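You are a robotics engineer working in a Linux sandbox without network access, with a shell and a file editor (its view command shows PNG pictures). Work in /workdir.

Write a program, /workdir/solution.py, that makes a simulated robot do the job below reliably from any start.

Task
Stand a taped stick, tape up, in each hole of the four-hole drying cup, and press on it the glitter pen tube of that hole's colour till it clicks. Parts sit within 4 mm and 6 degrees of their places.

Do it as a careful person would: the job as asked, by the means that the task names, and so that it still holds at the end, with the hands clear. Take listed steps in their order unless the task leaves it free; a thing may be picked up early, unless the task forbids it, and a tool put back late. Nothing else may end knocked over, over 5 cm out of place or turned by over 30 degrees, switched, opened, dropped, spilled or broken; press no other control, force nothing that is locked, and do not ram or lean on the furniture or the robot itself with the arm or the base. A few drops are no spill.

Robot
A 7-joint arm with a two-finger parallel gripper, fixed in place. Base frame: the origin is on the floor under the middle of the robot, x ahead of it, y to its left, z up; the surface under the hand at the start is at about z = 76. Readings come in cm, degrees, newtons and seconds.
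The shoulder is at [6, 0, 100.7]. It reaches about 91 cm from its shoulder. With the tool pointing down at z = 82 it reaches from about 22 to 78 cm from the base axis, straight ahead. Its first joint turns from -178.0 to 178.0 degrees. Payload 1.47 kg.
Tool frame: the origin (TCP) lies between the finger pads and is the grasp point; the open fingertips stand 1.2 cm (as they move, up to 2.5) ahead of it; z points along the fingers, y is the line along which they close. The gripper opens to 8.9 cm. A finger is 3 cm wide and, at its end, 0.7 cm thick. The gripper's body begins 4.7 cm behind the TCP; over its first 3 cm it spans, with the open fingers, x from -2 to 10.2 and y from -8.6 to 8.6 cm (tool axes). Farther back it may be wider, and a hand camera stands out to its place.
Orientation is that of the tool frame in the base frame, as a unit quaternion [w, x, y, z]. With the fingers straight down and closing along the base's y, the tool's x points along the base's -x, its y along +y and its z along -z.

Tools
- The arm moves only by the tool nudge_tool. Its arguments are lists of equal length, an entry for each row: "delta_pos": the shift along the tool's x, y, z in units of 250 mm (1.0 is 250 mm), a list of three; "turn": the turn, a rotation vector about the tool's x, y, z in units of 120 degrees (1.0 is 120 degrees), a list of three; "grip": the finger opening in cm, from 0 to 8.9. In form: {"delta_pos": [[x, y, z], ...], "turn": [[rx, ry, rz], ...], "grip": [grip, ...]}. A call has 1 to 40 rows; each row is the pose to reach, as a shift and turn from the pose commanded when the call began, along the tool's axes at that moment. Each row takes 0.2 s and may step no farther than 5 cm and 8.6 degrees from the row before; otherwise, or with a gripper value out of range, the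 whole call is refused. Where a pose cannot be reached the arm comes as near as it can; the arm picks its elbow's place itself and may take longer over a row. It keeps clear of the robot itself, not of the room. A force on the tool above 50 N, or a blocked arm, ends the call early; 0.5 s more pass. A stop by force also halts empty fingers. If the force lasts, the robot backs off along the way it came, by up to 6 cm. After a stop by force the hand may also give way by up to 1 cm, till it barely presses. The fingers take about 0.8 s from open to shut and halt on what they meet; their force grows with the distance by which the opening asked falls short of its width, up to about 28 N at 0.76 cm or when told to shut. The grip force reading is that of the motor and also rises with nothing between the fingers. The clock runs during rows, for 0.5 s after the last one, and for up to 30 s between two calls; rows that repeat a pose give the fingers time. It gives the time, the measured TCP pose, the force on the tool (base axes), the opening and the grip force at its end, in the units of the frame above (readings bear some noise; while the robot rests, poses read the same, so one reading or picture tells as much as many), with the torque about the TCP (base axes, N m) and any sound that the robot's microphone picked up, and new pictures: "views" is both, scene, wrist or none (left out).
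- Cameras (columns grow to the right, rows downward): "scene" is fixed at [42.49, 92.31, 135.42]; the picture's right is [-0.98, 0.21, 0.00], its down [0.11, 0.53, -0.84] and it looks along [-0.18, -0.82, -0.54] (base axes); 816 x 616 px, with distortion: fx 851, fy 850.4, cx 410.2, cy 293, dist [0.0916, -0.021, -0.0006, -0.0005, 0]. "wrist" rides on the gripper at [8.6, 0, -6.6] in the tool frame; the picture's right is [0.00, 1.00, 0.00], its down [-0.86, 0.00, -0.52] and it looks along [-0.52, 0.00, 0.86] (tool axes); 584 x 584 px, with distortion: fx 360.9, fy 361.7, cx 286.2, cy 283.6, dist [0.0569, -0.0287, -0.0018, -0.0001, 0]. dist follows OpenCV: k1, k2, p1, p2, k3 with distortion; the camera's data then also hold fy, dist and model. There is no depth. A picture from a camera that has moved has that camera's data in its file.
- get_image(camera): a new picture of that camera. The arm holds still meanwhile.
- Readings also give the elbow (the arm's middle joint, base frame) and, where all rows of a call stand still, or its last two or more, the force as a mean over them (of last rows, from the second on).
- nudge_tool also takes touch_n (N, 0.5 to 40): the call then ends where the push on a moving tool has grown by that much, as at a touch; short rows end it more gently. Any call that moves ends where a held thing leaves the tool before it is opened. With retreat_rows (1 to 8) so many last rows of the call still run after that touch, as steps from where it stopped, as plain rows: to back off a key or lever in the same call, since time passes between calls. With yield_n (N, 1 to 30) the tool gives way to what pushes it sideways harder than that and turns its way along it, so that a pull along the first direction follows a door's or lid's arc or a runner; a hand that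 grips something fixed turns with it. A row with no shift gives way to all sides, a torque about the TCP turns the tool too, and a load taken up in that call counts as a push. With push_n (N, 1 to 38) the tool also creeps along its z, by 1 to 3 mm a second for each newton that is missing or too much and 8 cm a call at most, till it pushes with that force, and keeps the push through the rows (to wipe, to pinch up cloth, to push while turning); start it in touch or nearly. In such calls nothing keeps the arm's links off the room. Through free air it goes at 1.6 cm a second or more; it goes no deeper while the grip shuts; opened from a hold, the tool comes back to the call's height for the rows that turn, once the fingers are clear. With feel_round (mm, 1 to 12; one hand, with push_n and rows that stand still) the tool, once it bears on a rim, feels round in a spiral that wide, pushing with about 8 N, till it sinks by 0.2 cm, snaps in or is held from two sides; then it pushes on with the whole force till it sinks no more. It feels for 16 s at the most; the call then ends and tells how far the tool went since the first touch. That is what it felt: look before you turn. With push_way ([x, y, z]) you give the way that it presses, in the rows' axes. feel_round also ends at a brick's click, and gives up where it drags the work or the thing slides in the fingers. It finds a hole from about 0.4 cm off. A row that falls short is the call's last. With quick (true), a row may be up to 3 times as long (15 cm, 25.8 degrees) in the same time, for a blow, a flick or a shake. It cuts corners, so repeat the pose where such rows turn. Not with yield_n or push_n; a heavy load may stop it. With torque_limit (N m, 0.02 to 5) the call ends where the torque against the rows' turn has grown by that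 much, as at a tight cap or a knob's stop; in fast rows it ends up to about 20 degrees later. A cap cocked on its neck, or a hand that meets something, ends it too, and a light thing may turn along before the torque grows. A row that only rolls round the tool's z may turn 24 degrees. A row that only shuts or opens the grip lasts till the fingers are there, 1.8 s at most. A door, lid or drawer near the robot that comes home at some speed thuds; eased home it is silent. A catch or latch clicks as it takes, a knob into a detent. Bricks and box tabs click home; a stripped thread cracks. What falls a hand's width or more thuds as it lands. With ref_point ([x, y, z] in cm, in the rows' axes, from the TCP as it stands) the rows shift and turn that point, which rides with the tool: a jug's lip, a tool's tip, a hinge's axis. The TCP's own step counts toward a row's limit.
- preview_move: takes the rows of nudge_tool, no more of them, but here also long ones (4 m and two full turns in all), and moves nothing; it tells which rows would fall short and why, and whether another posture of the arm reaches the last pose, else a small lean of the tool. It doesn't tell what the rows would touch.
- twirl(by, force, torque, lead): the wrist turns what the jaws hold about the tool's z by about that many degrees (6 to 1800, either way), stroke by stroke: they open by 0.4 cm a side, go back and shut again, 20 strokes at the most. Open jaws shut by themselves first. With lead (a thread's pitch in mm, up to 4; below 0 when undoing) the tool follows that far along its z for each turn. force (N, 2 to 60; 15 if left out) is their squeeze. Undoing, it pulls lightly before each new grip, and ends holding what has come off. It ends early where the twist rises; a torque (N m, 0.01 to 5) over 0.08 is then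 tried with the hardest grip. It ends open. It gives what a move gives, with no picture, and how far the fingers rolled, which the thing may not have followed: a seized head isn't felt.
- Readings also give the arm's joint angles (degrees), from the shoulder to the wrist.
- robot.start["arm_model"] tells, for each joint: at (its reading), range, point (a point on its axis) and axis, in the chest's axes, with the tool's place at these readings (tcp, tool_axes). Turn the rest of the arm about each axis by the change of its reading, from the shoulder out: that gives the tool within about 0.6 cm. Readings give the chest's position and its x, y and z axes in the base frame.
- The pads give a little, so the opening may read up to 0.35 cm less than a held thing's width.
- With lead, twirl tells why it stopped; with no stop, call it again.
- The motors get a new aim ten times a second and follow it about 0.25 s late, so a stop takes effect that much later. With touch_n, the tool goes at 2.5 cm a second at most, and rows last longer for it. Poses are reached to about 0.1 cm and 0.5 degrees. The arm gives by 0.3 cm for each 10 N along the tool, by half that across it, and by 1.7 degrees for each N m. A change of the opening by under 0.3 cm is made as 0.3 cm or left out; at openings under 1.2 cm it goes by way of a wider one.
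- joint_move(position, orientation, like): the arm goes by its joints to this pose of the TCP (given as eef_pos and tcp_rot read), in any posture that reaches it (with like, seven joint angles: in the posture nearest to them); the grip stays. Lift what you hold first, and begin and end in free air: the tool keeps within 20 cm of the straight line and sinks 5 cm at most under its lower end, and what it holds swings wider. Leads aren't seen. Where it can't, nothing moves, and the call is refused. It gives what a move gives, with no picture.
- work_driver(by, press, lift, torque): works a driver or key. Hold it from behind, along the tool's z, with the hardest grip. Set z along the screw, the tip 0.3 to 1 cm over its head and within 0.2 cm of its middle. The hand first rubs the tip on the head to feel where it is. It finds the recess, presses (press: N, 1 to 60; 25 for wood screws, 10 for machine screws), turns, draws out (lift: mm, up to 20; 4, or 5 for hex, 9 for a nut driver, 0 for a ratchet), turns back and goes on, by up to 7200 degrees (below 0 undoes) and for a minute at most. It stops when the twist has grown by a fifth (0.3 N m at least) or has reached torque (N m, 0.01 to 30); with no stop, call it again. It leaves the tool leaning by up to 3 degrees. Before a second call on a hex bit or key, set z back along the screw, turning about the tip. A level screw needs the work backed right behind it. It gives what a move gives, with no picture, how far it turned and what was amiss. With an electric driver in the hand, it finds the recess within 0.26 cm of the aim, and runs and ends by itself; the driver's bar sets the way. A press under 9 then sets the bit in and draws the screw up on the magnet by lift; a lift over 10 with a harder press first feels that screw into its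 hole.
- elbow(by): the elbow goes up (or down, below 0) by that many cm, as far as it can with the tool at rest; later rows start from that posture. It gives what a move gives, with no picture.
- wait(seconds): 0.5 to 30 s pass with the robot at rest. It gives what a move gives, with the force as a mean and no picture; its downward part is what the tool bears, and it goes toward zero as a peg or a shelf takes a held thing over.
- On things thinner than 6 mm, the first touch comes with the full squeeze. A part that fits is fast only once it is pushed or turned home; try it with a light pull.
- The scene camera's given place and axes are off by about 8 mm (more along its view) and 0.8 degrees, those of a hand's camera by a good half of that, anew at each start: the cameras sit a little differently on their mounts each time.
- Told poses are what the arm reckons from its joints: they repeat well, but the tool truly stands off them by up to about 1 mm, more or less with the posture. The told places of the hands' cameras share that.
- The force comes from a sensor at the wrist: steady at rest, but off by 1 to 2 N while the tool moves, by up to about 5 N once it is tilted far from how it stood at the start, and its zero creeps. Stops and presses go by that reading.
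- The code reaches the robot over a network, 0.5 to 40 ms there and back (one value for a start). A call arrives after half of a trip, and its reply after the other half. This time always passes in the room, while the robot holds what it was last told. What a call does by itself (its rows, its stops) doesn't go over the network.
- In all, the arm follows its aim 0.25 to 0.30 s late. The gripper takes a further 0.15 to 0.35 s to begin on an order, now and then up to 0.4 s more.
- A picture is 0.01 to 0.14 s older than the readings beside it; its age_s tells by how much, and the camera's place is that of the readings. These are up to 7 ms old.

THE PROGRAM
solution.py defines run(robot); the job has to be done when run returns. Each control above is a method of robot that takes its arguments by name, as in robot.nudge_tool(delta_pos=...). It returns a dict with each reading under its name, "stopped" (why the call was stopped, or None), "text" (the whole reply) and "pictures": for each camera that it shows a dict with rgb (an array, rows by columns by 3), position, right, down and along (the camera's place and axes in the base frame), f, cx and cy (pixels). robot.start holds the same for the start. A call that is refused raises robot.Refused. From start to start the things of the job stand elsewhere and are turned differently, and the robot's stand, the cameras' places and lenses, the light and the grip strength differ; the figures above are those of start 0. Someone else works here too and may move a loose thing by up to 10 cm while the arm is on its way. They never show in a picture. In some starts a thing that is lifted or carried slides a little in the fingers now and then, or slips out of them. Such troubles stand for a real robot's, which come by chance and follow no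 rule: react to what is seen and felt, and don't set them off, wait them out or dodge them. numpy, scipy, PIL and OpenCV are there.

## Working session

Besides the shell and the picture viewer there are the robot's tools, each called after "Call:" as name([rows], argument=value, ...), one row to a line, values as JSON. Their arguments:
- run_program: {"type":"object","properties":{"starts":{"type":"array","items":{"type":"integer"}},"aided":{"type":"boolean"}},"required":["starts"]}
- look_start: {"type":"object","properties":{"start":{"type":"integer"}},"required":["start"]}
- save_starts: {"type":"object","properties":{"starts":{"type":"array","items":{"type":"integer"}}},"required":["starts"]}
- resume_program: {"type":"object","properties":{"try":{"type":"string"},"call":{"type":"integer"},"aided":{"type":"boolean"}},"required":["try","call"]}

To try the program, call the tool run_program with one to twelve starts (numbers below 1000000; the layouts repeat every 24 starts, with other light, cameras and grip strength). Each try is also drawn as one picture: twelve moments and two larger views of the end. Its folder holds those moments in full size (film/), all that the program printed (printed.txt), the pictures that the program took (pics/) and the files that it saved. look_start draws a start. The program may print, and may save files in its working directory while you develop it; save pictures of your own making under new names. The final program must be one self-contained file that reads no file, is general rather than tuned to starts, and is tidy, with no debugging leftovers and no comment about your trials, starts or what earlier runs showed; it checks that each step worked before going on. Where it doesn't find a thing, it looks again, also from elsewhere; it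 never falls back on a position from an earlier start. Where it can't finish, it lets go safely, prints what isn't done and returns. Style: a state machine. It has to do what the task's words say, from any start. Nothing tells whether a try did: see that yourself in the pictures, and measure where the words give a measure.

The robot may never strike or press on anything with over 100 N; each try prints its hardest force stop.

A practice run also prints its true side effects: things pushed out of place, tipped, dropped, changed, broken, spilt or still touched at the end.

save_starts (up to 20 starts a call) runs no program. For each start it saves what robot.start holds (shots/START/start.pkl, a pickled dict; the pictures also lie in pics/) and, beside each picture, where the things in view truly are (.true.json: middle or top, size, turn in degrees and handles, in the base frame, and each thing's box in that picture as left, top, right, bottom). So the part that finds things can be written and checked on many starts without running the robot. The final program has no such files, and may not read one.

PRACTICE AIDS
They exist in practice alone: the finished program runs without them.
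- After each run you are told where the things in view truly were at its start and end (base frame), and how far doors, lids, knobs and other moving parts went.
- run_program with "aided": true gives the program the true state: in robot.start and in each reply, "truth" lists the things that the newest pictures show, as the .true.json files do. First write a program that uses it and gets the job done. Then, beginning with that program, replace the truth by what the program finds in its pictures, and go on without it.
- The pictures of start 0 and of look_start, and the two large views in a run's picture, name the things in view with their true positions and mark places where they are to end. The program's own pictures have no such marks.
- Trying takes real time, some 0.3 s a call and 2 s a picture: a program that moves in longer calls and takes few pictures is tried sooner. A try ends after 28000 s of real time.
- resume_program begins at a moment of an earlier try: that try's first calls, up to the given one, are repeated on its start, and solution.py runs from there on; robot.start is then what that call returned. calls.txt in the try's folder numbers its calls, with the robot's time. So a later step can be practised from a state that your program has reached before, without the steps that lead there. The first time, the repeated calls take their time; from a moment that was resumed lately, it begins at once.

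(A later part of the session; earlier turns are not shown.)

```bash
cd /workdir && cat src/b_vision.py
```

```text
# ---------------------------------------------------------------- pictures

class Optics:
    """What is learnt about the wrist camera: its offset on the mount, and its black and white."""

    def __init__(self):
        self.mount = np.zeros(6)
        self.black, self.white = np.zeros(3), np.full(3, 255.0)


class View:
    """One picture, with the camera's model and the pixels that the fingers do not hide."""

    def __init__(self, reply, camera, optics):
        picture = reply["pictures"][camera]
        self.rgb = cv2.GaussianBlur(picture["rgb"].astype(np.float32), (0, 0), 0.6)
        self.told_pos = np.array(picture["position"], float)
        self.told_rot = Rotation.from_matrix(
            np.column_stack([picture["right"], picture["down"], picture["along"]])).as_matrix()
        self.matrix = np.array([[picture["f"], 0, picture["cx"]],
                                [0, picture.get("fy", picture["f"]), picture["cy"]], [0, 0, 1.0]])
        self.dist = np.array(picture.get("dist", np.zeros(5)), float)
        self.apply(optics)
        self.cup = None
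        self.free = np.zeros(self.rgb.shape[:2], np.float32)
        self.free[2:-2, 2:-2] = 1
        if camera == "wrist":
            pos, rot = pose_of(reply)
            for box in corners(hand_boxes(reply["width"])[:8]):
                self.blank(pos + box @ rot.T, 9)

    def blank(self, points, border):
        hull = cv2.convexHull(self.project(points).astype(np.int32))
        cv2.fillConvexPoly(self.free, hull, 0)
        cv2.polylines(self.free, [hull], True, 0, border)

    def allow_for(self, rods, cup):
        """From now on leave out the pixels on some rods, and the points behind the cup."""
        self.cup = cup
        for rod in rods:
            self.blank(outline(self, rod)[0], 5)

    def place(self, mount):
        self.pos = self.told_pos + self.told_rot @ mount[:3]
        self.rot = self.told_rot @ turn(mount[3:], 1.0)

    def apply(self, optics):
        """Colours become (red against cyan, yellow against blue, lightness), with the lid as white."""
        self.place(optics.mount)
        r, g, b = np.moveaxis(100 * (self.rgb - optics.black) / (optics.white - optics.black), -1, 0)
        self.colour = np.dstack([r - (g + b) / 2, 0.866 * (g - b), (r + g + b) / 3]).astype(np.float32)

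    def project(self, points):
        c = (points - self.pos) @ self.rot
        x, y = np.moveaxis(np.clip(c[..., :2] / np.maximum(c[..., 2:], 1e-3), -1.5, 1.5), -1, 0)
        k1, k2, p1, p2, k3 = self.dist
        r2 = x * x + y * y
        gain = 1 + r2 * (k1 + r2 * (k2 + r2 * k3))
        bent = np.stack([x * gain + 2 * p1 * x * y + p2 * (r2 + 2 * x * x),
                         y * gain + 2 * p2 * x * y + p1 * (r2 + 2 * y * y)], -1)
        return bent * self.matrix.diagonal()[:2] + self.matrix[:2, 2]

    def on_plane(self, pixels, z):
        xy = cv2.undistortPoints(pixels.reshape(-1, 1, 2), self.matrix, self.dist).reshape(-1, 2)
        rays = np.c_[xy, np.ones(len(xy))] @ self.rot.T
        return self.pos + rays * (z - self.pos[2]) / rays[:, 2:]

    def sees(self, pixels):
        return sample(self.free, pixels) > 0.99

    def locate(self, points):
        """The pixels of points in space, and whether nothing known hides them."""
        pixels = self.project(points)
        if self.cup is None:
            return pixels, self.sees(pixels)
        sight = self.pos - points
        under_lid = (LID - points[..., 2]) / sight[..., 2]
        nearest = ((self.cup - points) * sight)[..., :2].sum(-1) / ((sight[..., :2] ** 2).sum(-1) + 1e-6)
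        passing = points + np.minimum(np.maximum(nearest, 0), under_lid)[..., None] * sight
        return pixels, self.sees(pixels) & ((under_lid < 0) | (flat_distance(passing, self.cup) > CUP_RADIUS))


def pose_of(reply):
    w, x, y, z = reply["tcp_rot"]
    return np.array(reply["eef_pos"], float), Rotation.from_quat([x, y, z, w]).as_matrix()


def sample(image, pixels):
    flat = pixels.reshape(-1, 2).astype(np.float32)
    width = 512 if len(flat) > 512 else max(len(flat), 1)
    padded = np.concatenate([flat, np.zeros((width - len(flat) % width, 2), np.float32)])
    values = cv2.remap(image, padded.reshape(-1, width, 2), None, cv2.INTER_LINEAR,
                       borderMode=cv2.BORDER_REPLICATE)
    return values.reshape(-1, *image.shape[2:])[:len(flat)].reshape(pixels.shape[:-1] + image.shape[2:])


def tint(colour, hue, spread, chroma):
    """0 to 1: how clearly a colour lies within a spread of a hue."""
    near = np.clip((spread - np.abs(wrap(bearing(colour) - hue))) / 8 + 0.5, 0, 1)
    return near * np.clip(np.hypot(colour[..., 0], colour[..., 1]) / chroma - 0.5, 0, 1)


def colour_at(views, points):
    """The median colour of some points, over the views that show them."""
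    colours = np.concatenate([sample(view.colour, pixels)[seen] for view in views for pixels, seen in [view.locate(points)]])
    return np.median(colours, 0) if len(colours) else np.zeros(3)


def plan_view(views, points):
    """The colours of a level grid, as a median over views, which leaves out what stands above it."""
    layers = np.sort([np.where(view.sees(pixels)[..., None], sample(view.colour, pixels), np.inf)
                      for view in views for pixels in [view.project(points)]], 0)
    count = np.isfinite(layers).sum(0, keepdims=True)
    middle = sum(np.take_along_axis(layers, np.maximum(k, 0), 0)[0] for k in ((count - 1) // 2, count // 2)) / 2
    return np.where(count[0] > 0, middle, 0)


def support(masks, points):
    """The mean of (view, mask) pairs at points in space; low where few views show a point."""
    total = count = 0
    for view, mask in masks:
        pixels, seen = view.locate(points)
        total, count = total + seen * sample(mask, pixels), count + seen
    return total / np.maximum(count, 2.8)


def peaks(score, points, count, apart):
    """Indices of the best scores that lie apart from each other."""
    score, found = score.copy(), []
    for _ in range(count):
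        found.append(np.unravel_index(score.argmax(), score.shape))
        score[flat_distance(points, points[found[-1]]) < apart] = -np.inf
    return found


# ---------------------------------------------------------------- finding the cup

def holes_of(cup, circle=HOLE_CIRCLE):
    """The four holes of a cup (x, y, yaw)."""
    return level(cup, LID) + circle * heading(cup[2] + 90.0 * np.arange(4))


def cup_candidates(view, centre, half):
    """Places where a white disc with four darker rings shows, the likeliest first."""
    step, yaws = 0.3, np.arange(0, 90, 10.0)
    points, patch = grid(centre, half, step, LID), grid((0, 0), 5.4, step, LID)
    pixels, whiteness = view.project(points), view.rgb.min(2)
    plan = np.where(view.sees(pixels), sample(whiteness, pixels), np.percentile(whiteness, 10))
    scores = []
    for yaw in yaws:
        model = (flat_distance(patch, np.zeros(2)) < CUP_RADIUS).astype(np.float32)
        model[flat_distance(patch[:, :, None], holes_of((0, 0, yaw))).min(-1) < RING_RADIUS] = -0.5
        scores.append(cv2.matchTemplate(plan.astype(np.float32), cv2.GaussianBlur(model, (0, 0), 0.7),
                                        cv2.TM_CCOEFF_NORMED))
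    scores, rim = np.array(scores), len(patch) // 2
    points, best = points[rim:-rim, rim:-rim], scores.max(0)
    return [np.array([*points[i][:2], yaws[scores[:, i[0], i[1]].argmax()]])
            for i in peaks(best, points, 3, 4.0) if best[i] > 0.4]


def ring_edges(view, holes, reach):
    """Pixels on the outer edges of the rings, and the ring that each belongs to."""
    spokes, radii = heading(np.arange(0, 360, 7.5)), RING_RADIUS + np.arange(-reach - 0.1, reach + 0.101, 0.025)
    pixels = view.project(holes[:, None, None] + spokes[:, None] * radii[:, None])
    whiteness = sample(view.rgb, pixels).min(-1)
    rise = whiteness[..., 8:] - whiteness[..., :-8]
    peak = rise.max(-1)
    weight = np.maximum(rise - peak[..., None] / 2, 0)
    weight *= np.abs(np.arange(rise.shape[-1]) - rise.argmax(-1)[..., None]) < 8
    radius = weight @ radii[4:-4] / np.maximum(weight.sum(-1), 1e-6)
    good = view.sees(pixels).all(-1) & (peak > np.maximum(np.percentile(peak, 85, 1, keepdims=True) / 2, 12))
    return np.nonzero(good)[0], view.project((holes[:, None] + spokes * radius[..., None])[good])


CupFit = namedtuple("CupFit", "cup edges share")


def fit_cup(view, cup, stiffness=(0.02, 0.02, 0.005, 2.0, 1.0)):
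    """Fit the rings near a guess. The share is that of all ring edges which were seen and agree."""
    guess = x = np.array([*cup, HOLE_CIRCLE, RING_RADIUS])
    for reach in (0.45, 0.3, 0.2):
        edges = ring, pixels = ring_edges(view, holes_of(x, x[3]), reach)
        if len(ring) < 12:
            return CupFit(cup, edges, 0.0)
        points = view.on_plane(pixels, LID)
        fit = least_squares(
            lambda x: np.r_[flat_distance(points, holes_of(x, x[3])[ring]) - x[4], (x - guess) * stiffness],
            x, loss="cauchy", f_scale=0.04, x_scale=[1, 1, 20, 1, 1])
        x = fit.x
    return CupFit(x[:3], edges, (np.abs(fit.fun[:-5]) < 0.08).sum() / 192)


def detect_cup(view, centre, half):
    loose = (0, 0, 0, 0.1, 0.1)
    fits = [fit_cup(view, cup, loose) for cup in cup_candidates(view, centre, half)]
    return max(fits, key=lambda fit: fit.share, default=CupFit(None, None, 0.0))


def ring_order(views, cup):
    """For each colour of RING_HUES, the number of the hole that has it."""
    rim = heading(np.arange(0, 360, 15.0))
    hues = np.array([bearing(colour_at(views, hole + rim)) for hole in holes_of(cup)])
    cost = wrap(np.array(list(RING_HUES.values()))[:, None] - hues) ** 2
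    return dict(zip(RING_HUES, linear_sum_assignment(cost)[1]))


def calibrate(views, fits):
    """The camera's offset on its mount and the cup's pose that explain all views, and the misfit."""
    def misfit(x):
        errors = [0.05 * x[:6], 2.0 * x[9:10]]
        for view, fit in zip(views, fits):
            view.place(x[:6])
            ring, pixels = fit.edges
            ring = (ring + int(round((fit.cup[2] - fits[0].cup[2]) / 90))) % 4
            errors.append(flat_distance(view.on_plane(pixels, LID + x[9]), holes_of(x[6:9])[ring]) - x[10])
        return np.concatenate(errors)

    fit = least_squares(misfit, np.r_[np.zeros(6), fits[0].cup, 0, RING_RADIUS], loss="soft_l1",
                        f_scale=0.05, x_scale=[1] * 8 + [20, 1, 1])
    return fit.x[:6], fit.x[6:9], np.percentile(np.abs(fit.fun), 90)


# ---------------------------------------------------------------- finding sticks and tubes

def find_blocks(views, centre, z):
    """Wooden rectangles of the blocks' size on a darker ground, the likeliest first."""
    step, yaws = 0.3, np.arange(0, 180, 3.0)
    points, patch = grid(centre, 48, step, z), grid((0, 0), 10.8, step, 0)
    wood = np.clip(plan_view(views, points) @ heading(WOOD_HUE) / 25, 0, 1).astype(np.float32)
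    scores = []
    for yaw in yaws:
        outside = (np.abs(patch @ heading(yaw + np.array([0, 90.0])).T) - BLOCK_HALF).max(-1)
        cover = np.clip(0.5 - outside / step, 0, 1)
        inner, outer = cover * (outside > -2), (1 - cover) * (outside < 1.2)
        scores.append(cv2.filter2D(wood, -1, (inner / inner.sum() - outer / outer.sum()).astype(np.float32)))
    scores = np.array(scores)
    best = scores.max(0)
    return [Block(points[i], yaws[scores[:, i[0], i[1]].argmax()])
            for i in peaks(best, points, 3, 9.0) if best[i] > 0.4]


def find_sticks(views, cup):
    """Sticks outside the cup whose blue tape shows at the height that it has in the stick block."""
    points = grid(cup, 42, 0.25, STICK.stock_top)
    tape = [(view, tint(view.colour, TAPE_HUE, 25, 20).astype(np.float32)) for view in views]
    score = np.mean([support(tape, points - depth * UP) for depth in (0.5, 1.5, 2.5)], 0)
    score = cv2.GaussianBlur(score, (0, 0), 0.8) * (flat_distance(points, cup) > CUP_RADIUS + 1)
    return [fit_standing(views, Rod(STICK, points[i]), 0.4)[0] for i in peaks(score, points, 4, 2.5) if score[i] > 0.55]


def outline(view, rod):
    """Points round a rod's silhouette, their distances from its tip, and their normals in the picture."""
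    kind, sight = rod.kind, unit(rod.middle - view.pos)
    side = unit(np.cross(rod.axis, sight))
    lengthwise = np.cross(sight, side)                      # toward the top, as the camera sees it
    across = np.cross(side, rod.axis) * np.sign(np.cross(side, rod.axis) @ lengthwise)
    arc = heading(np.linspace(0, 180, 13))[:, :2]
    rim, rim_normals = arc @ np.array([side, across]), arc @ np.array([side, lengthwise])
    along = np.linspace(0, kind.length - ROUNDING, 58)[1:-1]
    spine = rod.tip + along[:, None] * rod.axis
    flank = np.where(along > kind.length - TAPE_LENGTH, kind.radius, kind.tip_radius)[:, None] * side
    crown = rod.top - ROUNDING * rod.axis + (kind.radius - ROUNDING) * rim + ROUNDING * rim_normals
    points = np.r_[spine + flank, crown, (spine - flank)[::-1], rod.tip - kind.tip_radius * rim]
    pixels = view.project(points)
    normals = unit((np.roll(pixels, -1, 0) - np.roll(pixels, 1, 0))[:, ::-1] * [1, -1])
    normals *= np.sign((normals * (pixels - pixels.mean(0))).sum())
    return points, np.r_[along, np.full(13, kind.length), along[::-1], np.zeros(13)], normals


def edge_strength(view, points, normals, half_at):
    pixels = view.project(points)
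    jump = np.linalg.norm(sample(view.rgb, pixels + 1.3 * normals) - sample(view.rgb, pixels - 1.3 * normals), axis=-1)
    return jump / (jump + half_at)


def best_shift(score, reach):
    """The level shift, up to a reach, that scores best, and its score."""
    best = np.zeros(3)
    for half, step in ((reach, 0.06), (0.06, 0.015)):
        shifts = grid(best, half, step, 0).reshape(-1, 3)
        scores = score(shifts)
        best = shifts[scores.argmax()]
    return best, scores.max()


def fit_standing(views, rod, reach):
    """Shift an upright rod so that the outline of its upper part lies on edges. Also gives the score."""
    parts = []
    for view in views:
        points, along, normals = outline(view, rod)
        used = (along > rod.kind.length - TAPE_LENGTH) & view.sees(view.project(points))
        if used.sum() >= 10:
            parts.append((view, points[used], normals[used], np.where(along[used] == rod.kind.length, 2.0, 1.0)))
    if not parts:
        return rod, 0.0
    shift, score = best_shift(lambda shifts: np.mean(
        [np.average(edge_strength(view, points + shifts[:, None], normals, 30), 1, weights)
         for view, points, normals, weights in parts], 0), reach)
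    return rod.moved(shift), score


def hue_of(views, rod):
    return bearing(colour_at(views, rod.top - np.linspace(0, 2.5, 8)[:, None] * rod.axis))


def seen_standing(views, rod, reach):
    """The rod where it stands within a reach of its expected place, or None."""
    rod, score = fit_standing(views, rod, reach)
    agree = [abs(wrap(hue_of([view], rod) - rod.hue)) < 28 for view in views if view.locate(rod.top)[1]]
    trace("standing", rod.top, score, hue_of(views, rod), rod.hue, np.array(agree, int))
    return rod if score > (0.3 if len(views) == 1 else 0.42) and sum(agree) > 0.6 * len(agree) else None


def find_tubes(views, block, hues):
    """The tubes on a block's pegs; hues gives the colours to look for and the hue to expect of each."""
    found = []
    for slot in SLOTS:
        rod, score = fit_standing(views, Rod(TUBE, level(block.centre + slot * heading(block.yaw), TUBE.stock_top)), 0.6)
        trace("slot", rod.top, hue_of(views, rod), score)
        if score > 0.3:
            found.append((rod.top, hue_of(views, rod)))
    gaps = np.abs(wrap(np.array(list(hues.values()))[:, None] - [hue for _, hue in found]))
    return [Rod(TUBE, found[k][0], UP, list(hues)[i], found[k][1])
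            for i, k in zip(*linear_sum_assignment(gaps ** 2)) if gaps[i, k] < 28]


def fit_held_tip(view, rod, reach):
    """Swing an upright held rod about its top so that the outline of its tip lies on edges."""
    points, along, normals = outline(view, rod)
    used = along < 4.0
    swing, end = 1 - along[used, None] / rod.kind.length, along[used] == 0

    def score(shifts):
        strength = edge_strength(view, points[used] + shifts[:, None] * swing, normals[used], 20)
        return 0.6 * strength[:, end].mean(1) + 0.4 * strength[:, ~end].mean(1)

    shift, best = best_shift(score, reach)
    return rod.at(rod.top, rod.top - rod.tip - shift), best


# ---------------------------------------------------------------- finding a part that has fallen

def looks_like(colour, rod):
    """0 to 1: whether colours could belong to this part."""
    if rod.kind is TUBE:
        return tint(colour, rod.hue, 22, 8)
    chroma, light = np.hypot(colour[..., 0], colour[..., 1]), colour[..., 2]
    white = np.clip((light - 28) / 10, 0, 1) * np.clip((0.45 * light - chroma) / 6, 0, 1)
    return np.maximum(white, tint(colour, TAPE_HUE, 25, 15))


def tone(view):
    """The colours of a view in a form that shade and exposure hardly change."""
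    light = np.maximum(view.colour[..., 2:] + 10, 5)
    return np.dstack([view.colour[..., :2] / light, 0.12 * np.log(light)])


def find_fallen(before, views, rod, centre):
    """The rod, lying any way, where its colour shows in the views but did not before; and a score."""
    near = np.ones((5, 5), np.uint8)
    masks = [(view, looks_like(view.colour, rod).astype(np.float32)) for view in views]
    tones = [(tone(view), cv2.erode(tone(old), near), cv2.dilate(tone(old), near)) for view, old in zip(views, before)]

    def evidence(points):
        total = count = 0
        for (view, mask), old, (now, low, high) in zip(masks, before, tones):
            (pixels, seen), (old_pixels, seen_before) = view.locate(points), old.locate(points)
            seen, colour = seen & seen_before, sample(now, pixels)
            change = np.linalg.norm(colour - np.clip(colour, sample(low, old_pixels), sample(high, old_pixels)), axis=-1)
            total, count = total + seen * sample(mask, pixels) * np.clip(change / 0.06 - 0.6, 0, 1), count + seen
        return total / np.maximum(count, 2.8)

    length, floor = rod.kind.length, TABLE + rod.kind.tip_radius
    ground = grid(centre, 42, 0.4, 0).reshape(-1, 3)
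    ground = ground[flat_distance(ground, SHOULDER) > 32]
    layers = (ground + z * UP for z in np.arange(floor, LID + 15, 0.6))
    cloud = np.concatenate([layer[support(masks, layer) > 0.5] for layer in layers])
    cloud = cloud[evidence(cloud) > 0.4] if len(cloud) else cloud
    if len(cloud) < 5:
        return rod, 0.0
    a, b = cloud[np.random.default_rng(0).integers(len(cloud), size=(2, 60000))]
    usable = np.argsort(np.abs(np.linalg.norm(b - a, axis=1) - 0.7 * length) // 3, kind="stable")[:2000]
    count = int(2 * length)
    lines = ((a + b) / 2)[usable, None] + unit(b - a)[usable, None] * np.linspace(-length, length, 2 * count + 1)[:, None]
    aside = 1.6 * heading(bearing(b - a) + 90)[usable, None]
    narrow = evidence(lines) - np.minimum(evidence(lines + aside), evidence(lines - aside))
    sums = np.cumsum(np.where(lines[..., 2] > TABLE - 0.3, narrow, -1), 1)
    score = (sums[:, count:] - sums[:, :-count]) / count
    line, start = np.unravel_index(score.argmax(), score.shape)
    ends = sorted([lines[line, start + 1], lines[line, start + count]], key=lambda end: end[2])
    return rod.through(*ends), score.max()


def fit_rod(views, rod, reach):
    """Move a rod freely in space till its outline lies on edges and its inside has its colour."""
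    likeness = [looks_like(view.colour, rod).astype(np.float32) for view in views]

    def score(tip_shifts, top_shifts):
        total = count = 0
        for view, like in zip(views, likeness):
            points, along, normals = outline(view, rod)
            share = along[:, None] / rod.kind.length
            used = view.locate(points)[1]
            points = (points + tip_shifts[:, None] * (1 - share) + top_shifts[:, None] * share)[:, used]
            inside = sample(like, view.project(points) - 2.0 * normals[used])
            total += (edge_strength(view, points, normals[used], 30) * (0.3 + 0.7 * inside)).sum(1)
            count += used.sum()
        return total / max(count, 1)

    best = 0.0
    for half in (reach, reach / 2, reach / 4, reach / 8, reach / 16):
        across = grid((0, 0), half, half / 5, 0).reshape(-1, 3) @ rod.axes.T
        slide, still = np.linspace(-2 * half, 2 * half, 41)[:, None] * rod.axis, np.zeros_like(across)
        for tip_shifts, top_shifts in ((across, across), (across, still), (still, across), (across, -across), (slide, slide)):
            scores = score(tip_shifts, top_shifts)
            k, best = scores.argmax(), scores.max()
            rod = rod.through(rod.tip + tip_shifts[k], rod.top + top_shifts[k])
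    return rod, best


def top_first(views, rod):
    """The rod with its ends named rightly: a stick's top is taped, and a tube's tip shows a dark bore."""
    turned = rod.reversed()
    if rod.kind is STICK:
        tape = [(view, tint(view.colour, TAPE_HUE, 25, 15).astype(np.float32)) for view in views]
        return max(rod, turned, key=lambda way: support(tape, way.points()[-4:-1]).sum())
    if abs(rod.axis[2]) > 0.4:
        return max(rod, turned, key=lambda way: way.axis[2])
    return max(rod, turned, key=lambda way: bore_score(views, way))


def bore_score(views, rod):
    """How clearly a dark spot shows in the face of a tube's tip, in the view that faces it best."""
    view = max(views, key=lambda view: unit(rod.tip - view.pos) @ rod.axis)
    strength = view.colour @ heading(rod.hue)
    strength = (strength / np.median(sample(strength, view.project(rod.points()[2:8])))).astype(np.float32)
    ring = heading(np.arange(0, 360, 22.5)) @ rod.axes.T
    centres = rod.tip + grid((0, 0), 0.3, 0.03, 0).reshape(-1, 3)[:, ::-1] @ rod.axes.T
    rim, bore = (sample(strength, view.project(centres[:, None] + radius * ring)) for radius in (0.52, 0.2))
    trace("bore", unit(rod.tip - view.pos) @ rod.axis, (rim.mean(1) - bore.mean(1)).max())
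    return (rim.mean(1) - bore.mean(1)).max()


def bare_places(views, rod, centre):
    """The rod laid flat in each place where the dark table is bare all round it, the nearest first."""
    dark = [(view, ((view.colour[..., 2] < 42) & (flat_distance(view.colour, UP) < 10)).astype(np.float32)) for view in views]
    middles = grid(centre, 30, 2.5, TABLE).reshape(-1, 3)
    patch = np.array(list(product(np.linspace(-1, 1, 15) * (rod.kind.length / 2 + 1.5), np.linspace(-3, 3, 5), [0])))
    places = [rod.at(middle + rod.kind.tip_radius * UP + rod.kind.length / 2 * heading(azimuth), heading(azimuth))
              for azimuth in np.arange(0, 360, 20.0)
              for middle in middles[support(dark, middles[:, None] + patch @ turn(UP, azimuth).T).min(1) > 0.6]]
    return sorted(places, key=lambda place: flat_distance(place.top, rod.top) + flat_distance(place.tip, rod.tip))
```

```bash
cd /workdir && cat src/c_arm.py src/d_scene.py
```

```text
# ---------------------------------------------------------------- the arm

class Arm:
    """Straight moves in the base frame. It keeps the commanded pose and the part that it holds."""

    def __init__(self, robot):
        self.robot, self.reply, self.optics = robot, robot.start, Optics()
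        self.pos, self.rot = pose_of(self.reply)
        self.grip = min(self.reply["width"], WIDE_OPEN)
        self.held = None        # a Rod in the tool frame

    @property
    def measured(self):
        return pose_of(self.reply)[0]

    @property
    def push(self):
        """How hard the tool presses down."""
        return self.reply["contact_force"][2]

    def heard(self, *sounds):
        lines = [line for line in self.reply["text"].splitlines() if line.startswith("heard")]
        return any(sound in line for line in lines for sound in sounds)

    def held_now(self):
        """The held part in the base frame."""
        return self.held.moved(self.measured, self.rot)

    def hold(self, rod):
        """Note a part, given in the base frame, as held."""
        self.held = rod.moved(-self.measured).moved(rot=self.rot.T)

    def rows(self, poses):
        return {"delta_pos": [(self.rot.T @ (p - self.pos) / 25).tolist() for p, _ in poses],
                "turn": [(Rotation.from_matrix(self.rot.T @ r).as_rotvec(degrees=True) / 120).tolist()
                         for _, r in poses],
                "grip": [float(self.grip)] * len(poses)}

    def move(self, pos=None, rot=None, grip=None, step=None, rest=0, via=(), **options):
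        """Go straight to a pose, then rest for some rows. Tells whether nothing stopped the move."""
        goal = (self.pos if pos is None else pos, self.rot if rot is None else rot)
        self.grip = self.grip if grip is None else grip
        step, turn_step = (step or 2.5, 5.0) if self.held else (step or 4.0, 7.0)
        poses = path([(self.pos, self.rot), *via, goal], step, turn_step) + [goal] * rest
        options.setdefault("views", "none")
        for first in range(0, len(poses), 36):
            batch = poses[first:first + 36]
            self.reply = self.robot.nudge_tool(**self.rows(batch), **options)
            self.settle(batch)
            if self.reply["stopped"]:
                return False
        return True

    def settle(self, poses):
        """Take over the pose that a call ended in, and notice a part that has slipped out."""
        pos, rot = pose_of(self.reply)
        self.pos, self.rot = poses[-1]
        if self.reply["stopped"]:
            self.pos, self.rot = pos, min(poses, key=lambda pose: np.linalg.norm(pose[0] - pos))[1]
        elif np.linalg.norm(self.reply["contact_force"]) < 4 and np.linalg.norm(pos - self.pos) > 0.3:
            self.pos = pos
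        if Rotation.from_matrix(rot.T @ self.rot).magnitude() > np.radians(1.2):
            self.rot = rot
        if self.held and (self.reply["width"] < 0.3 or "left the tool" in (self.reply["stopped"] or "")):
            self.held = None
            raise Trouble("the part slipped out of the fingers")

    def reach(self, pos, rot=None, **options):
        """A move through free air, which has to arrive."""
        if not self.move(pos, rot, **options) or np.linalg.norm(self.measured - pos) > 1.5:
            raise Trouble("the hand did not get to its place")

    def follow(self, poses):
        """Go through poses in free air, unless the hand is at the last one already."""
        pos, rot = poses[-1]
        if np.linalg.norm(pos - self.pos) > 0.05 or not np.allclose(rot, self.rot, atol=0.005):
            self.reach(pos, rot, via=poses[1:-1])

    def rise(self, z):
        self.follow(column(self.pos, self.rot, max(z, self.pos[2])))

    def look(self):
        self.move(rest=2, views="wrist")
        return View(self.reply, "wrist", self.optics)

    def let_go(self):
        """Open the fingers just enough to free what is between them."""
        self.held = None
        self.move(grip=self.reply["width"] + 1.2)


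# ---------------------------------------------------------------- what stands where, and where the hand fits

class Scene:
    def __init__(self):
        self.cup, self.hole_number = None, {}
        self.hues = dict(RING_HUES)     # of the tubes
        self.blocks = {}                # kind -> Block
        self.loose = []                 # parts that are not in the cup yet
        self.placed = set()             # tasks that are done

    def hole(self, colour):
        return holes_of(self.cup)[self.hole_number[colour]]

    def home(self, task):
        """A part as it stands when its task is done."""
        kind, colour = task
        top = level(self.hole(colour), kind.mouth - kind.depth + kind.length)
        return Rod(STICK, top) if kind is STICK else Rod(TUBE, top, UP, colour, self.hues[colour])

    def rods(self):
        return self.loose + [self.home(task) for task in self.placed]

    def missing(self):
        """A likeness of each part whose place is not known."""
        known = [rod.colour for rod in self.rods()]
        sticks = [self.home(task) for task in TASKS if task.kind is STICK][known.count(None):]
        return sticks + [self.home(task) for task in TASKS if task.kind is TUBE and task.colour not in known]

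    def ground(self, point):
        """The height of the table, block or lid under a point."""
        if flat_distance(point, self.cup) < CUP_RADIUS:
            return LID
        for block in self.blocks.values():
            if (np.abs(heading(block.yaw + np.array([0, 90.0])) @ (point - block.centre)) < BLOCK_HALF).all():
                return block.centre[2]
        return TABLE

    def settled(self, rod):
        """A fallen rod with each end that is about on the ground put right on it."""
        ends = [(end, self.ground(end) + rod.kind.tip_radius) for end in (rod.tip, rod.top)]
        return rod.through(*[level(end, z) if abs(end[2] - z) < 0.55 else end for end, z in ends])

    def obstacles(self, spare):
        """Balls (x, y, z, radius) that fill out everything on the table but one part."""
        clouds = [(rod.points(), rod.kind.radius) for rod in self.rods() if rod is not spare]
        if self.cup is not None:
            ring, centre = heading(np.arange(0, 360, 12.0)), level(self.cup, 0)
            clouds += [(centre + z * UP + (CUP_RADIUS - 0.5) * ring, 0.5) for z in np.arange(LID - 0.5, TABLE, -2.0)]
            clouds += [(centre + (LID - 0.5) * UP + radius * ring, 0.5) for radius in (1.0, 2.6)]
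        for kind, block in self.blocks.items():
            axes = heading(block.yaw + np.array([0, 90.0]))
            spots = np.array(list(product(np.linspace(-1, 1, 17), np.linspace(-1, 1, 7)))) * (BLOCK_HALF - 0.4)
            clouds.append((block.centre - 0.5 * UP + spots @ axes, 0.5))
            if kind is TUBE:
                clouds += [(block.centre + SLOTS[:, None] * axes[0] + z * UP, 0.4) for z in (1.2, PEG_HEIGHT - 0.4)]
        return np.concatenate([np.c_[cloud, np.full(len(cloud), r)] for cloud, r in clouds] + [np.zeros((1, 4))])

    def clearance(self, poses, width, held=None, spare=None):
        """The least gap that the hand, and a part in it, leave to the table and the things in any of these poses."""
        balls, boxes = self.obstacles(spare), hand_boxes(width)
        extremes = np.concatenate([corners(boxes).reshape(-1, 3)] + ([held.points()] if held else []))
        least = np.inf
        for pos, rot in poses:
            local = (balls[:, :3] - pos) @ rot
            beyond = np.maximum(boxes[:, None, 0] - local, local - boxes[:, None, 1])
            gaps = (np.linalg.norm(np.maximum(beyond, 0), axis=-1) + np.minimum(beyond.max(-1), 0)).min(0)
            if held:
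                gaps = np.minimum(gaps, distance_to_rod(local, held) - held.kind.radius)
            least = min(least, (gaps - balls[:, 3]).min(), (extremes @ rot[2]).min() + pos[2] - TABLE)
        return least

    def room(self, poses, width, held=None, spare=None):
        """The clearance up to what is ample; below zero where a pose is out of reach."""
        if not all(in_reach(*pose) for pose in poses):
            return -1.0
        return min(self.clearance(poses, width, held, spare), 0.6)

    def plan_top_grasp(self, rod, width):
        """The azimuth from which to take a standing part."""
        def merit(swing):
            azimuth = azimuth_of(rod.top) + swing
            places = [rod.top - back * heading(azimuth) + above * UP for back, above in PICK_LOOKS + [(0, -TOP_HOLD.down)]]
            return self.room([(pos, frame(azimuth)) for pos in places], width, spare=rod) - abs(swing) / 600

        swing = max(np.arange(-135, 136, 15.0), key=merit)
        trace("room", merit(swing), swing)
        if merit(swing) < 0:
            raise Trouble("there is no room to take hold of the part")
        return azimuth_of(rod.top) + swing

    def side_grasps(self, rod, holds, width, spare):
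        """The tool's pose for each of some holds on a fallen part that the hand has room for."""
        for hold in holds:
            def pose(roll, back=0.0):
                rot = rod.axes @ frame(roll, hold.lean)
                return rod.top - rot @ (rod.in_hold(hold).top + back * UP), rot

            def merit(roll):
                return self.room([pose(roll, back) for back in (0.45, 2.0, 4.0, SIDE_APPROACH)], width, spare=spare) - abs(roll) / 200

            roll = max((0, 4, -4, 8, -8, 15, -15, 30, -30, 45, -45), key=merit)
            if merit(roll) > 0.2:
                trace("side grasp", hold, roll, merit(roll))
                yield pose(roll)

    def plan_side_grasp(self, rod, width, task, spare):
        """A pose in which to take a fallen part so that it can go straight into its place, or None."""
        depths = ((50, 0.5), (75, 1.0), (90, 1.2), (90, 1.7), (90, shallowest(rod.kind, 90)))
        holds = [Hold(lean, ahead, down) for down in (1.6, 4.6, 3.0, 6.0, 7.5, 9.0) for lean, ahead in depths]
        for pos, rot in self.side_grasps(rod, holds, width, spare):
            if self.plan_delivery(rod.moved(-pos).moved(rot=rot.T), task, spare):
                return pos, rot
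        return None

    def plan_fetch(self, rod, width, task, places):
        """Poses in which to take a fallen part any way at all, and to lay it down in a better place."""
        kind = rod.kind
        holds = [Hold(90, shallowest(kind, 90), down) for down in (1.6, 4.6, 7.5, 0.3, -0.6)]
        holds += [Hold(lean, shallowest(kind, lean), kind.length - up) for lean in (120, 135) for up in (2.8, 6.0)]
        easy = [Hold(90, shallowest(kind, 90), 1.6)]
        places = list(islice((place for place in places if any(self.side_grasps(place, easy, width + 3, rod))), 40))
        for hold, way in product(holds, (rod, rod.reversed())):
            for (pos, rot), place in product(self.side_grasps(way, [hold], width, rod), places):
                change = place.axes @ rod.axes.T
                there = place.top + change @ (pos - rod.top)
                if self.room([(there + rise * UP, change @ rot) for rise in (1.0, 3.0, 5.0, 8.0)], width, spare=rod) > 0.5:
                    trace("fetch to", place.tip, place.top)
                    return (pos, rot), (there, change @ rot)
        raise Trouble("there is no room to take hold of the fallen part")

    def plan_delivery(self, held, task, spare=None):
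        """The tool's azimuth and the side of the cup from which to bring in a held part, or None."""
        hole, centre, kind = self.hole(task.colour), level(self.cup, LID), task.kind
        sides = [bearing(block.centre - centre) for block in [self.blocks.get(kind)] if block] + [bearing(hole - centre)]
        lowest = max(kind.mouth - kind.depth, LID + 2.4 - kind.length + held.top @ held.axis)
        width = 2 * kind.radius + 1.2

        def merit(option):
            swing, side = option
            rot = upright_frame(azimuth_of(hole) + swing, held)
            above = level(hole, carry_height(kind)) - rot @ held.tip
            coming = [(above + step * heading(side), rot) for step in (0, 1.5, 3)]
            going = [(level(hole, z) - rot @ held.tip, rot) for z in np.linspace(carry_height(kind), lowest, 4)]
            room = min(self.room(coming, width, held, spare), self.room(going, width, spare=spare))
            return room - abs(swing) / 600 - 0.1 * (side != sides[0])

        swing, side = best = max(product(np.arange(-120, 121, 15.0), sides), key=merit)
        trace("delivery", swing, sides.index(side), merit(best))
        return (azimuth_of(hole) + swing, side, lowest) if merit(best) > 0.1 else None


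def shallowest(kind, lean):
    """How far ahead of the TCP a part lies when the fingertips all but touch what it rests on."""
    s, c = np.sin(np.radians(lean)), np.cos(np.radians(lean))
    return FINGERTIP + (PAD_HALF * abs(c) - kind.tip_radius + 0.1) / s


def upright_frame(azimuth, held):
    """Tool axes in which a held part stands upright."""
    return frame(azimuth, np.degrees(np.arctan2(held.axis[0], -held.axis[2])))


def carry_height(kind):
    """Where a part's tip travels, over the sticks in the cup."""
    return TUBE.mouth + (1.5 if kind is STICK else 2.2)
```

```bash
cd /workdir && cat src/e_job.py
```

```text
# ---------------------------------------------------------------- the job

class State(Enum):
    FIND_CUP = auto()
    CALIBRATE = auto()
    SURVEY = auto()
    SEARCH = auto()
    NEXT_PART = auto()
    PICK = auto()
    PICK_FALLEN = auto()
    CARRY = auto()
    INSERT = auto()
    PRESS = auto()
    RELEASE = auto()
    RECOVER = auto()
    PUT_DOWN = auto()
    VERIFY = auto()
    DONE = auto()


class Job:
    """The state machine. Each state is a method that returns the next state or raises Trouble."""

    def __init__(self, robot):
        self.robot, self.arm, self.scene = robot, Arm(robot), Scene()
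        self.task = self.rod = None     # the task in hand, and its part
        self.put_at = None              # a pose in which that part can be set down
        self.lowest = None              # how far down its tip can be brought
        self.first_views = self.views = None
        self.fruitless = 0              # searches in a row that found nothing
        self.lost = 0                   # parts given up as gone
        self.setbacks = Counter()       # by task
        self.unclicked = Counter()      # presses without a click, by task

    def run(self):
        state = State.FIND_CUP
        while state is not State.DONE:
            trace("STATE", state.name, self.task and (self.task[0].name, self.task[1]))
            try:
                state = getattr(self, state.name.lower())()
            except (Trouble, self.robot.Refused) as trouble:
                print(f"{state.name}: {trouble}")
                trace("TROUBLE", trouble)
                self.setbacks[self.task] += 1
                state = State.RECOVER if self.setbacks[self.task] <= MOST_SETBACKS + 3 else State.DONE
        self.report()

    def report(self):
        if self.arm.held:
            self.arm.let_go()
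        undone = [f"{task.kind.name} of the {task.colour} hole" for task in TASKS if task not in self.scene.placed]
        print("Not done: " + ", ".join(undone) if undone else "All four sticks stand in the cup, each with its tube on.")
        for task in self.scene.placed:
            if self.unclicked[task] >= MOST_PRESSES:
                print(f"The {task.colour} tube was pressed hard, but no click was heard.")

    # ------------------------------------------------------------ moving and looking

    def travel(self, pos, rot):
        """Rise, cross and come down to a pose, by the lowest route that is clear of the things."""
        arm, last_joint = self.arm, self.arm.reply["joint angles"][6]
        roll = last_joint - wrap(last_joint - twist(pos, rot) + twist(arm.pos, arm.rot))
        floor, aside = max(pos[2], arm.pos[2]), heading(bearing(pos - arm.pos) + 90)
        heights = [floor] + [z for z in TABLE + np.array([28.0, 35.0, 45.0]) if z > floor]
        gap = partial(self.scene.clearance, width=arm.reply["width"], held=arm.held)
        for z, detour in product(heights, (0, 12, -12)):
            ascent, descent = column(arm.pos, arm.rot, z), column(pos, rot, z)[::-1]
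            crossing = [ascent[-1], descent[0]]
            if detour or abs(roll) > 120:
                middle = level((arm.pos + pos) / 2 + detour * aside, z)
                halfway = frame(azimuth_of(middle) + twist(arm.pos, arm.rot) + roll / 2)
                crossing.insert(1, (pulled_in(middle, halfway), halfway))
            legs = ((ascent, min(gap([(arm.pos, arm.rot)]) - 0.2, 0.1)), (crossing, 1.0), (descent, 0.1))
            if all(gap(path(stops, 1.5, 5.0)) > least for stops, least in legs):
                for stops, _ in legs:
                    arm.follow(stops)
                return
        raise Trouble("there is no clear way for the hand")

    def look_from(self, pos, rot):
        self.travel(pulled_in(pos, rot), rot)
        return self.arm.look()

    def look_round(self, shift):
        """Pictures of the whole work place from six stations, all moved round the robot by an angle."""
        self.arm.rise(OVERHEAD)
        self.arm.move(grip=WIDE_OPEN)
        centre, views = level(self.scene.cup, 0), []
        for swing, back, lean in ((0, 2, 20), (22, 5, 25), (22, 18, 42), (0, 18, 42), (-22, 18, 42), (-22, 5, 25)):
            azimuth, radius = azimuth_of(centre) + swing + shift, max(flat_distance(centre, SHOULDER) - back, 36)
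            views.append(self.look_from(level(SHOULDER + radius * heading(azimuth), OVERHEAD), frame(azimuth, lean)))
        return views

    def look_across(self, spot, azimuth):
        """A slanting picture of a spot, from the side that an azimuth names and as low as the things allow."""
        rot = frame(azimuth, 0)
        for z in np.arange(spot[2] + 8, OVERHEAD + 4, 4.0):
            pos = pulled_in(level(spot, z) + (0.85 * (z + CAMERA_BACK - spot[2]) - CAMERA_OUT) * heading(azimuth), rot)
            if self.scene.clearance([(pos + rise * UP, rot) for rise in range(0, 30, 3)], WIDE_OPEN) > 1.5:
                break
        return self.look_from(pos, rot)

    def cup_in_place(self, view):
        """Check the cup in a view that shows its rings, and follow it if it stands a little off."""
        rings = holes_of(self.scene.cup)[:, None] + RING_RADIUS * heading(np.arange(0, 360, 45.0))
        shown = view.sees(view.project(rings)).mean()
        fit = fit_cup(view, self.scene.cup)
        trace("cup", fit.cup - self.scene.cup, fit.share, shown)
        if fit.share > 0.6:
            self.scene.cup = fit.cup
        return shown < 0.4 or fit.share > 0.3 * shown

    # ------------------------------------------------------------ finding things

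    def find_cup(self):
        """Look where the cup was, or where the fixed camera suggests, then sweep round till it shows."""
        arm, scene = self.arm, self.scene
        height = OVERHEAD + (9 if arm.held else 1)
        arm.rise(height)
        if not arm.held:
            arm.move(grip=WIDE_OPEN)
        hints = [scene.cup] if scene.cup is not None else cup_candidates(View(self.robot.start, "scene", Optics()), SHOULDER, 85)
        spots = [level(hint, 0) - 10 * heading(azimuth_of(level(hint, 0))) for hint in hints[:1]]
        spots += [SHOULDER + 48 * heading(azimuth_of(arm.pos) + a) for a in (0, -30, -60, -90, 30, 60)]
        for spot in spots:
            view = self.look_from(level(spot, height), frame(azimuth_of(spot)))
            fit = detect_cup(view, view.pos, 45)
            trace("find cup", fit.cup, fit.share)
            if fit.share > 0.5:
                scene.cup, scene.hole_number = fit.cup, ring_order([view], fit.cup)
                return State.CALIBRATE if self.first_views is None else State.CARRY if arm.held else State.SURVEY
        raise Trouble("the drying cup was not found")

    def calibrate(self):
        """Look at the cup from several sides to learn how the camera sits on the hand and sees colours."""
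        scene, optics = self.scene, self.arm.optics
        centre, views, fits = level(scene.cup, 0), [], []
        for swing, back, height, lean in ((0, 10, 38, 25), (55, 4, 28, 25), (0, 10, 28, 40),
                                          (-55, 4, 28, 25), (0, 1, 33, 15)):
            azimuth = azimuth_of(centre) + swing
            view = self.look_from(level(centre - back * heading(azimuth), TABLE + height), frame(azimuth, lean))
            fit = detect_cup(view, centre, 20)
            trace("calib view", fit.cup, fit.share)
            if fit.share > 0.6:
                views.append(view)
                fits.append(fit)
        mount, cup, misfit = calibrate(views, fits) if len(views) >= 4 else (None, None, np.inf)
        trace("mount", mount, cup, misfit)
        if misfit > 0.1:
            raise Trouble("the pictures of the cup do not agree")
        optics.mount, optics.black = mount, np.percentile(views[0].rgb, 0.5, (0, 1))
        views[0].place(mount)
        lid = views[0].project(level(cup, LID) + heading(np.arange(0, 360, 15.0)))
        optics.white = np.median(sample(views[0].rgb, lid), 0)
        for view in views:
            view.apply(optics)
        scene.cup, scene.hole_number = cup, ring_order(views, cup)
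        return State.SURVEY

    def survey(self):
        """Check the cup, and find the blocks and the parts that stand in them."""
        scene = self.scene
        self.views = views = self.look_round((0, 11, -11)[self.fruitless])
        if not self.cup_in_place(views[0]):
            return State.FIND_CUP
        sticks, tubes = find_sticks(views, scene.cup), []
        for block in find_blocks(views, scene.cup, STICK.block_top)[::-1]:
            if any(flat_distance(rod.top, block.centre) < 7.5 for rod in sticks):
                scene.blocks[STICK] = block
        hues = {colour: hue for colour, hue in scene.hues.items() if (TUBE, colour) not in scene.placed}
        for block in find_blocks(views, scene.cup, TUBE.block_top):
            if STICK not in scene.blocks or flat_distance(block.centre, scene.blocks[STICK].centre) > 6:
                found = find_tubes(views, block, hues)
                if len(found) > len(tubes):
                    tubes, scene.blocks[TUBE] = found, block
        scene.hues.update({rod.colour: rod.hue for rod in tubes})
        scene.loose = sticks + tubes
        if self.first_views is None:
            self.first_views = views
            for view in views:
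                view.allow_for(scene.loose, scene.cup)
        trace("loose", *[(rod.colour, rod.top, round(float(rod.hue))) for rod in scene.loose])
        return State.SEARCH

    def search(self):
        """Find the parts that are neither in stock nor done; failing that, survey again from elsewhere."""
        scene = self.scene
        for rod in scene.missing():
            self.find_in_cup(rod) or self.find_on_table(rod)
        if len(scene.missing()) > self.lost and self.fruitless < 2:
            self.fruitless += 1
            return State.SURVEY
        self.fruitless, self.lost = 0, len(scene.missing())
        return State.NEXT_PART

    def find_in_cup(self, rod):
        """A stick that has dropped into a hole is done; a tube that sits on a stick is still loose."""
        scene = self.scene
        for task in self.open_tasks(rod.kind):
            there = rod.at(scene.home(task).top)
            if not any(flat_distance(there.top, other.top) < 1 for other in scene.loose) and seen_standing(self.views, there, 0.4):
                if rod.kind is STICK:
                    scene.placed.add(task)
                else:
                    scene.loose.append(there)
                return True
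        return False

    def find_on_table(self, rod):
        scene = self.scene
        for view in self.views:
            view.allow_for(scene.rods(), scene.cup)
        rod, score = find_fallen(self.first_views, self.views, rod, scene.cup)
        trace("fallen", rod.tip, rod.top, score)
        if score < 0.3:
            return False
        rod = fit_rod(self.views, rod, 1.0)[0]
        if rod.upright:
            rod = rod.at(level(rod.middle, scene.ground(rod.middle) + rod.kind.length))
            rod = fit_standing(self.views, rod, 0.6)[0]
        trace("fitted", rod.tip, rod.top)
        hue = bearing(colour_at(self.views, rod.points()))
        likeness = min((other for other in scene.missing() if other.kind is rod.kind), key=lambda other: abs(wrap(other.hue - hue)))
        scene.loose.append(likeness.at(rod.top, rod.axis))
        return True

    # ------------------------------------------------------------ one part

    def open_tasks(self, kind):
        placed = self.scene.placed
        return [task for task in TASKS if task.kind is kind and task not in placed
                and (kind is STICK or (STICK, task.colour) in placed)]

    def next_part(self):
        """Sticks first, then tubes; the hole farthest from the stock first, so that none is in the way."""
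        scene = self.scene
        for kind in (STICK, TUBE):
            stock = scene.blocks[kind].centre if kind in scene.blocks else SHOULDER
            options = [(task, rod) for task in self.open_tasks(kind) for rod in scene.loose
                       if rod.colour == scene.home(task).colour and self.setbacks[task] <= MOST_SETBACKS]
            if options:
                self.task, self.rod = min(options, key=lambda option: (
                    self.setbacks[option[0]] // 3, -flat_distance(scene.hole(option[0].colour), stock),
                    not option[1].upright, flat_distance(option[1].top, scene.cup)))
                return State.PICK if self.rod.upright else State.PICK_FALLEN
        self.task = None
        return State.VERIFY

    def pick(self):
        """Look twice at a standing part, take it by its upper end and draw it out."""
        arm, rod = self.arm, self.rod
        arm.move(grip=2 * rod.kind.radius + 1.7)
        azimuth = self.scene.plan_top_grasp(rod, arm.grip)
        for (back, above), reach in zip(PICK_LOOKS, (0.7, 0.4)):
            view = self.look_from(rod.top - back * heading(azimuth) + above * UP, frame(azimuth))
            rod = seen_standing([view], rod, reach)
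            if not rod:
                raise Trouble("the part is not where it was")
        arm.reach(rod.top + 3.5 * UP)
        if not arm.move(arm.pos + rod.top - TOP_HOLD.down * UP - arm.measured, step=1.0, touch_n=5):
            raise Trouble("the fingers met something")
        self.close_on(rod)
        if rod.kind is TUBE and np.linalg.norm(rod.top - self.scene.home(self.task).top) < 0.8:
            return State.PRESS
        arm.reach(arm.pos + 4.5 * UP, step=1.0)
        return State.CARRY

    def pick_fallen(self):
        """Look at a lying or leaning part from all round, and pinch it with the fingertips."""
        arm, scene, rod = self.arm, self.scene, self.rod
        arm.move(grip=WIDE_OPEN)
        sides = [(rod.top, 0), (rod.middle, 90), (rod.tip, 180), (rod.middle, 270)]
        sides = sorted(((spot, bearing(rod.axis) + angle) for spot, angle in sides),
                       key=lambda side: wrap(side[1] - azimuth_of(side[0])))
        views = [self.look_across(*side) for side in sides]
        for view in views:
            view.allow_for([other for other in scene.rods() if other is not rod], scene.cup)
        rod, score = fit_rod(views, top_first(views, fit_rod(views, rod, 1.0)[0]), 0.3)
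        trace("examined", rod.tip, rod.top, score)
        if score < 0.3:
            raise Trouble("the fallen part does not show from near by")
        scene.loose[scene.loose.index(self.rod)] = self.rod = rod = scene.settled(rod)
        arm.move(grip=2 * rod.kind.radius + 1.1)
        grasp, lay_down = scene.plan_side_grasp(rod, arm.grip, self.task, rod), None
        if not grasp:
            grasp, lay_down = scene.plan_fetch(rod, arm.grip, self.task, bare_places(self.views, rod, scene.cup))
        goal, forward = grasp[0], grasp[1][:, 2]
        self.travel(goal - SIDE_APPROACH * forward, grasp[1])
        arm.reach(goal - 2.5 * forward, step=1.5)
        if not arm.move(arm.pos + goal + 0.5 * forward - arm.measured, step=0.25, touch_n=4):
            trace("touched", (goal - arm.measured) @ forward)
            if (goal - arm.measured) @ forward > 1.2:
                raise Trouble("the fingers met something")
            arm.move(arm.pos + 0.15 * UP)
        self.close_on(rod)
        arm.reach(arm.pos + 4.5 * UP, step=1.0)
        self.put_at = lay_down or self.put_at
        return State.PUT_DOWN if lay_down else State.CARRY

    def close_on(self, rod):
        arm = self.arm
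        arm.move(grip=0)
        if abs(arm.reply["width"] - 2 * rod.kind.radius) > 0.35:
            raise Trouble("the fingers did not close on the part")
        self.scene.loose.remove(self.rod)
        self.put_at = (arm.pos, arm.rot)
        arm.hold(rod)
        arm.held.top[1] = arm.held.axis[1] = 0      # the pads centre it

    def carry(self):
        """Bring the part beside the cup, measure its tip and the cup, and hold it over its place."""
        arm, scene, (kind, colour) = self.arm, self.scene, self.task
        plan = scene.plan_delivery(arm.held, self.task)
        if not plan:
            return State.PUT_DOWN
        azimuth, side, self.lowest = plan
        rot, height = upright_frame(azimuth, arm.held), carry_height(kind)
        view = self.look_from(level(scene.cup, height) + 9 * heading(side) - rot @ arm.held.tip, rot)
        if not self.cup_in_place(view):
            return State.FIND_CUP
        rod, score = fit_held_tip(view, arm.held_now(), 0.5)
        trace("tip", rod.tip - arm.held_now().tip, score)
        arm.hold(rod)
        rot = upright_frame(azimuth, arm.held)
        above = level(scene.hole(colour), height) - rot @ arm.held.tip
        arm.reach(above + 3 * heading(side), rot)
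        arm.reach(above)
        return State.INSERT if self.cup_in_place(arm.look()) else State.FIND_CUP

    def insert(self):
        """Lower the part by touch. Where it lands on a rim, lift it and try a little to one side."""
        arm, kind = self.arm, self.task.kind
        hole, start = self.scene.hole(self.task.colour), kind.mouth + 1.2
        for offset in PROBES:
            arm.move(arm.pos + level(hole + offset - arm.held_now().tip, 0))
            free = all(arm.move(arm.pos + (z - arm.held_now().tip[2]) * UP, step=step, touch_n=4)
                       for z, step in ((start, 0.5), (kind.mouth - 1.0, 0.25)) if z < arm.held_now().tip[2] - 0.2)
            trace("probe", offset, free, arm.held_now().tip, arm.reply["contact_force"])
            if free:
                break
            start = arm.held_now().tip[2] + 0.5
            arm.move(arm.pos + 0.5 * UP)
        else:
            raise Trouble("the part did not go in")
        seat = kind.mouth - kind.depth
        goal = self.lowest if self.lowest > seat else seat - 0.7
        touched = not arm.move(arm.pos + (goal - arm.held_now().tip[2]) * UP, step=0.5, touch_n=5)
        trace("inserted", touched, arm.held_now().tip[2] - seat, arm.reply["contact_force"])
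        if not touched and self.lowest <= seat:
            raise Trouble("the part met nothing where it should have come to rest")
        return State.PRESS if kind is TUBE else State.RELEASE

    def press(self):
        """Push the tube down in small steps till it clicks."""
        arm, start = self.arm, self.arm.pos
        for _ in range(8):
            if arm.heard("snap", "click") or arm.push > 24:
                break
            arm.move(arm.pos - 0.35 * UP, rest=2)
        clicked = arm.heard("snap", "click")
        trace("pressed", clicked, arm.push)
        self.unclicked[self.task] = 0 if clicked else self.unclicked[self.task] + 1
        arm.move(level(start, min(start[2], arm.measured[2] + 0.1)))
        return State.RELEASE

    def release(self):
        """Let go, lift the hand off along the part, and see that it stands in its place."""
        arm, scene = self.arm, self.scene
        top, home = arm.held_now().top, scene.home(self.task)
        arm.let_go()
        arm.reach(level(arm.pos, max(top[2], home.top[2]) + 3.5), step=2.0)
        scene.placed.add(self.task)
        azimuth = azimuth_of(home.top)
        view = self.look_from(home.top - 3 * heading(azimuth) + 5 * UP, frame(azimuth))
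        stands = seen_standing([view], home, 0.4)
        if not stands or 0 < self.unclicked[self.task] < MOST_PRESSES:
            scene.placed.remove(self.task)
            raise Trouble("no click was heard" if stands else "the part does not stand in its place")
        return State.NEXT_PART

    # ------------------------------------------------------------ setbacks and the end

    def recover(self):
        """Free the hand, then try the delivery again or take stock anew."""
        arm = self.arm
        if arm.held:
            arm.rise(arm.pos[2] + max(carry_height(arm.held.kind) - arm.held_now().tip[2], 0))
            return State.CARRY if self.setbacks[self.task] <= MOST_SETBACKS else State.PUT_DOWN
        if arm.grip < arm.reply["width"] - 0.2:
            arm.let_go()
        arm.rise(OVERHEAD)
        if self.task is None and self.setbacks[None] > MOST_SETBACKS:
            return State.DONE
        return State.FIND_CUP if self.first_views is None else State.SURVEY

    def put_down(self):
        """Set the held part down, where it was taken or in a better place, and take stock anew."""
        arm, (pos, rot) = self.arm, self.put_at
        self.travel(pos + 4.5 * UP, rot)
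        arm.move(pos - 0.3 * UP, step=0.4, touch_n=3)
        arm.let_go()
        arm.reach(arm.pos + 4.0 * UP, step=1.0)
        self.setbacks[self.task] += 1
        return State.SURVEY

    def verify(self):
        """A last look at the whole; the hand stays up and clear."""
        scene = self.scene
        views = self.look_round(0)
        if not self.cup_in_place(views[0]):
            return State.FIND_CUP
        for colour in RING_HUES:
            tops = [task for task in (Task(TUBE, colour), Task(STICK, colour)) if task in scene.placed][:1]
            if tops and not seen_standing(views, scene.home(tops[0]), 0.5):
                scene.placed.remove(tops[0])
                raise Trouble(f"the {tops[0].kind.name} of the {colour} hole is no longer in its place")
        return State.DONE


def run(robot):
    Job(robot).run()
```

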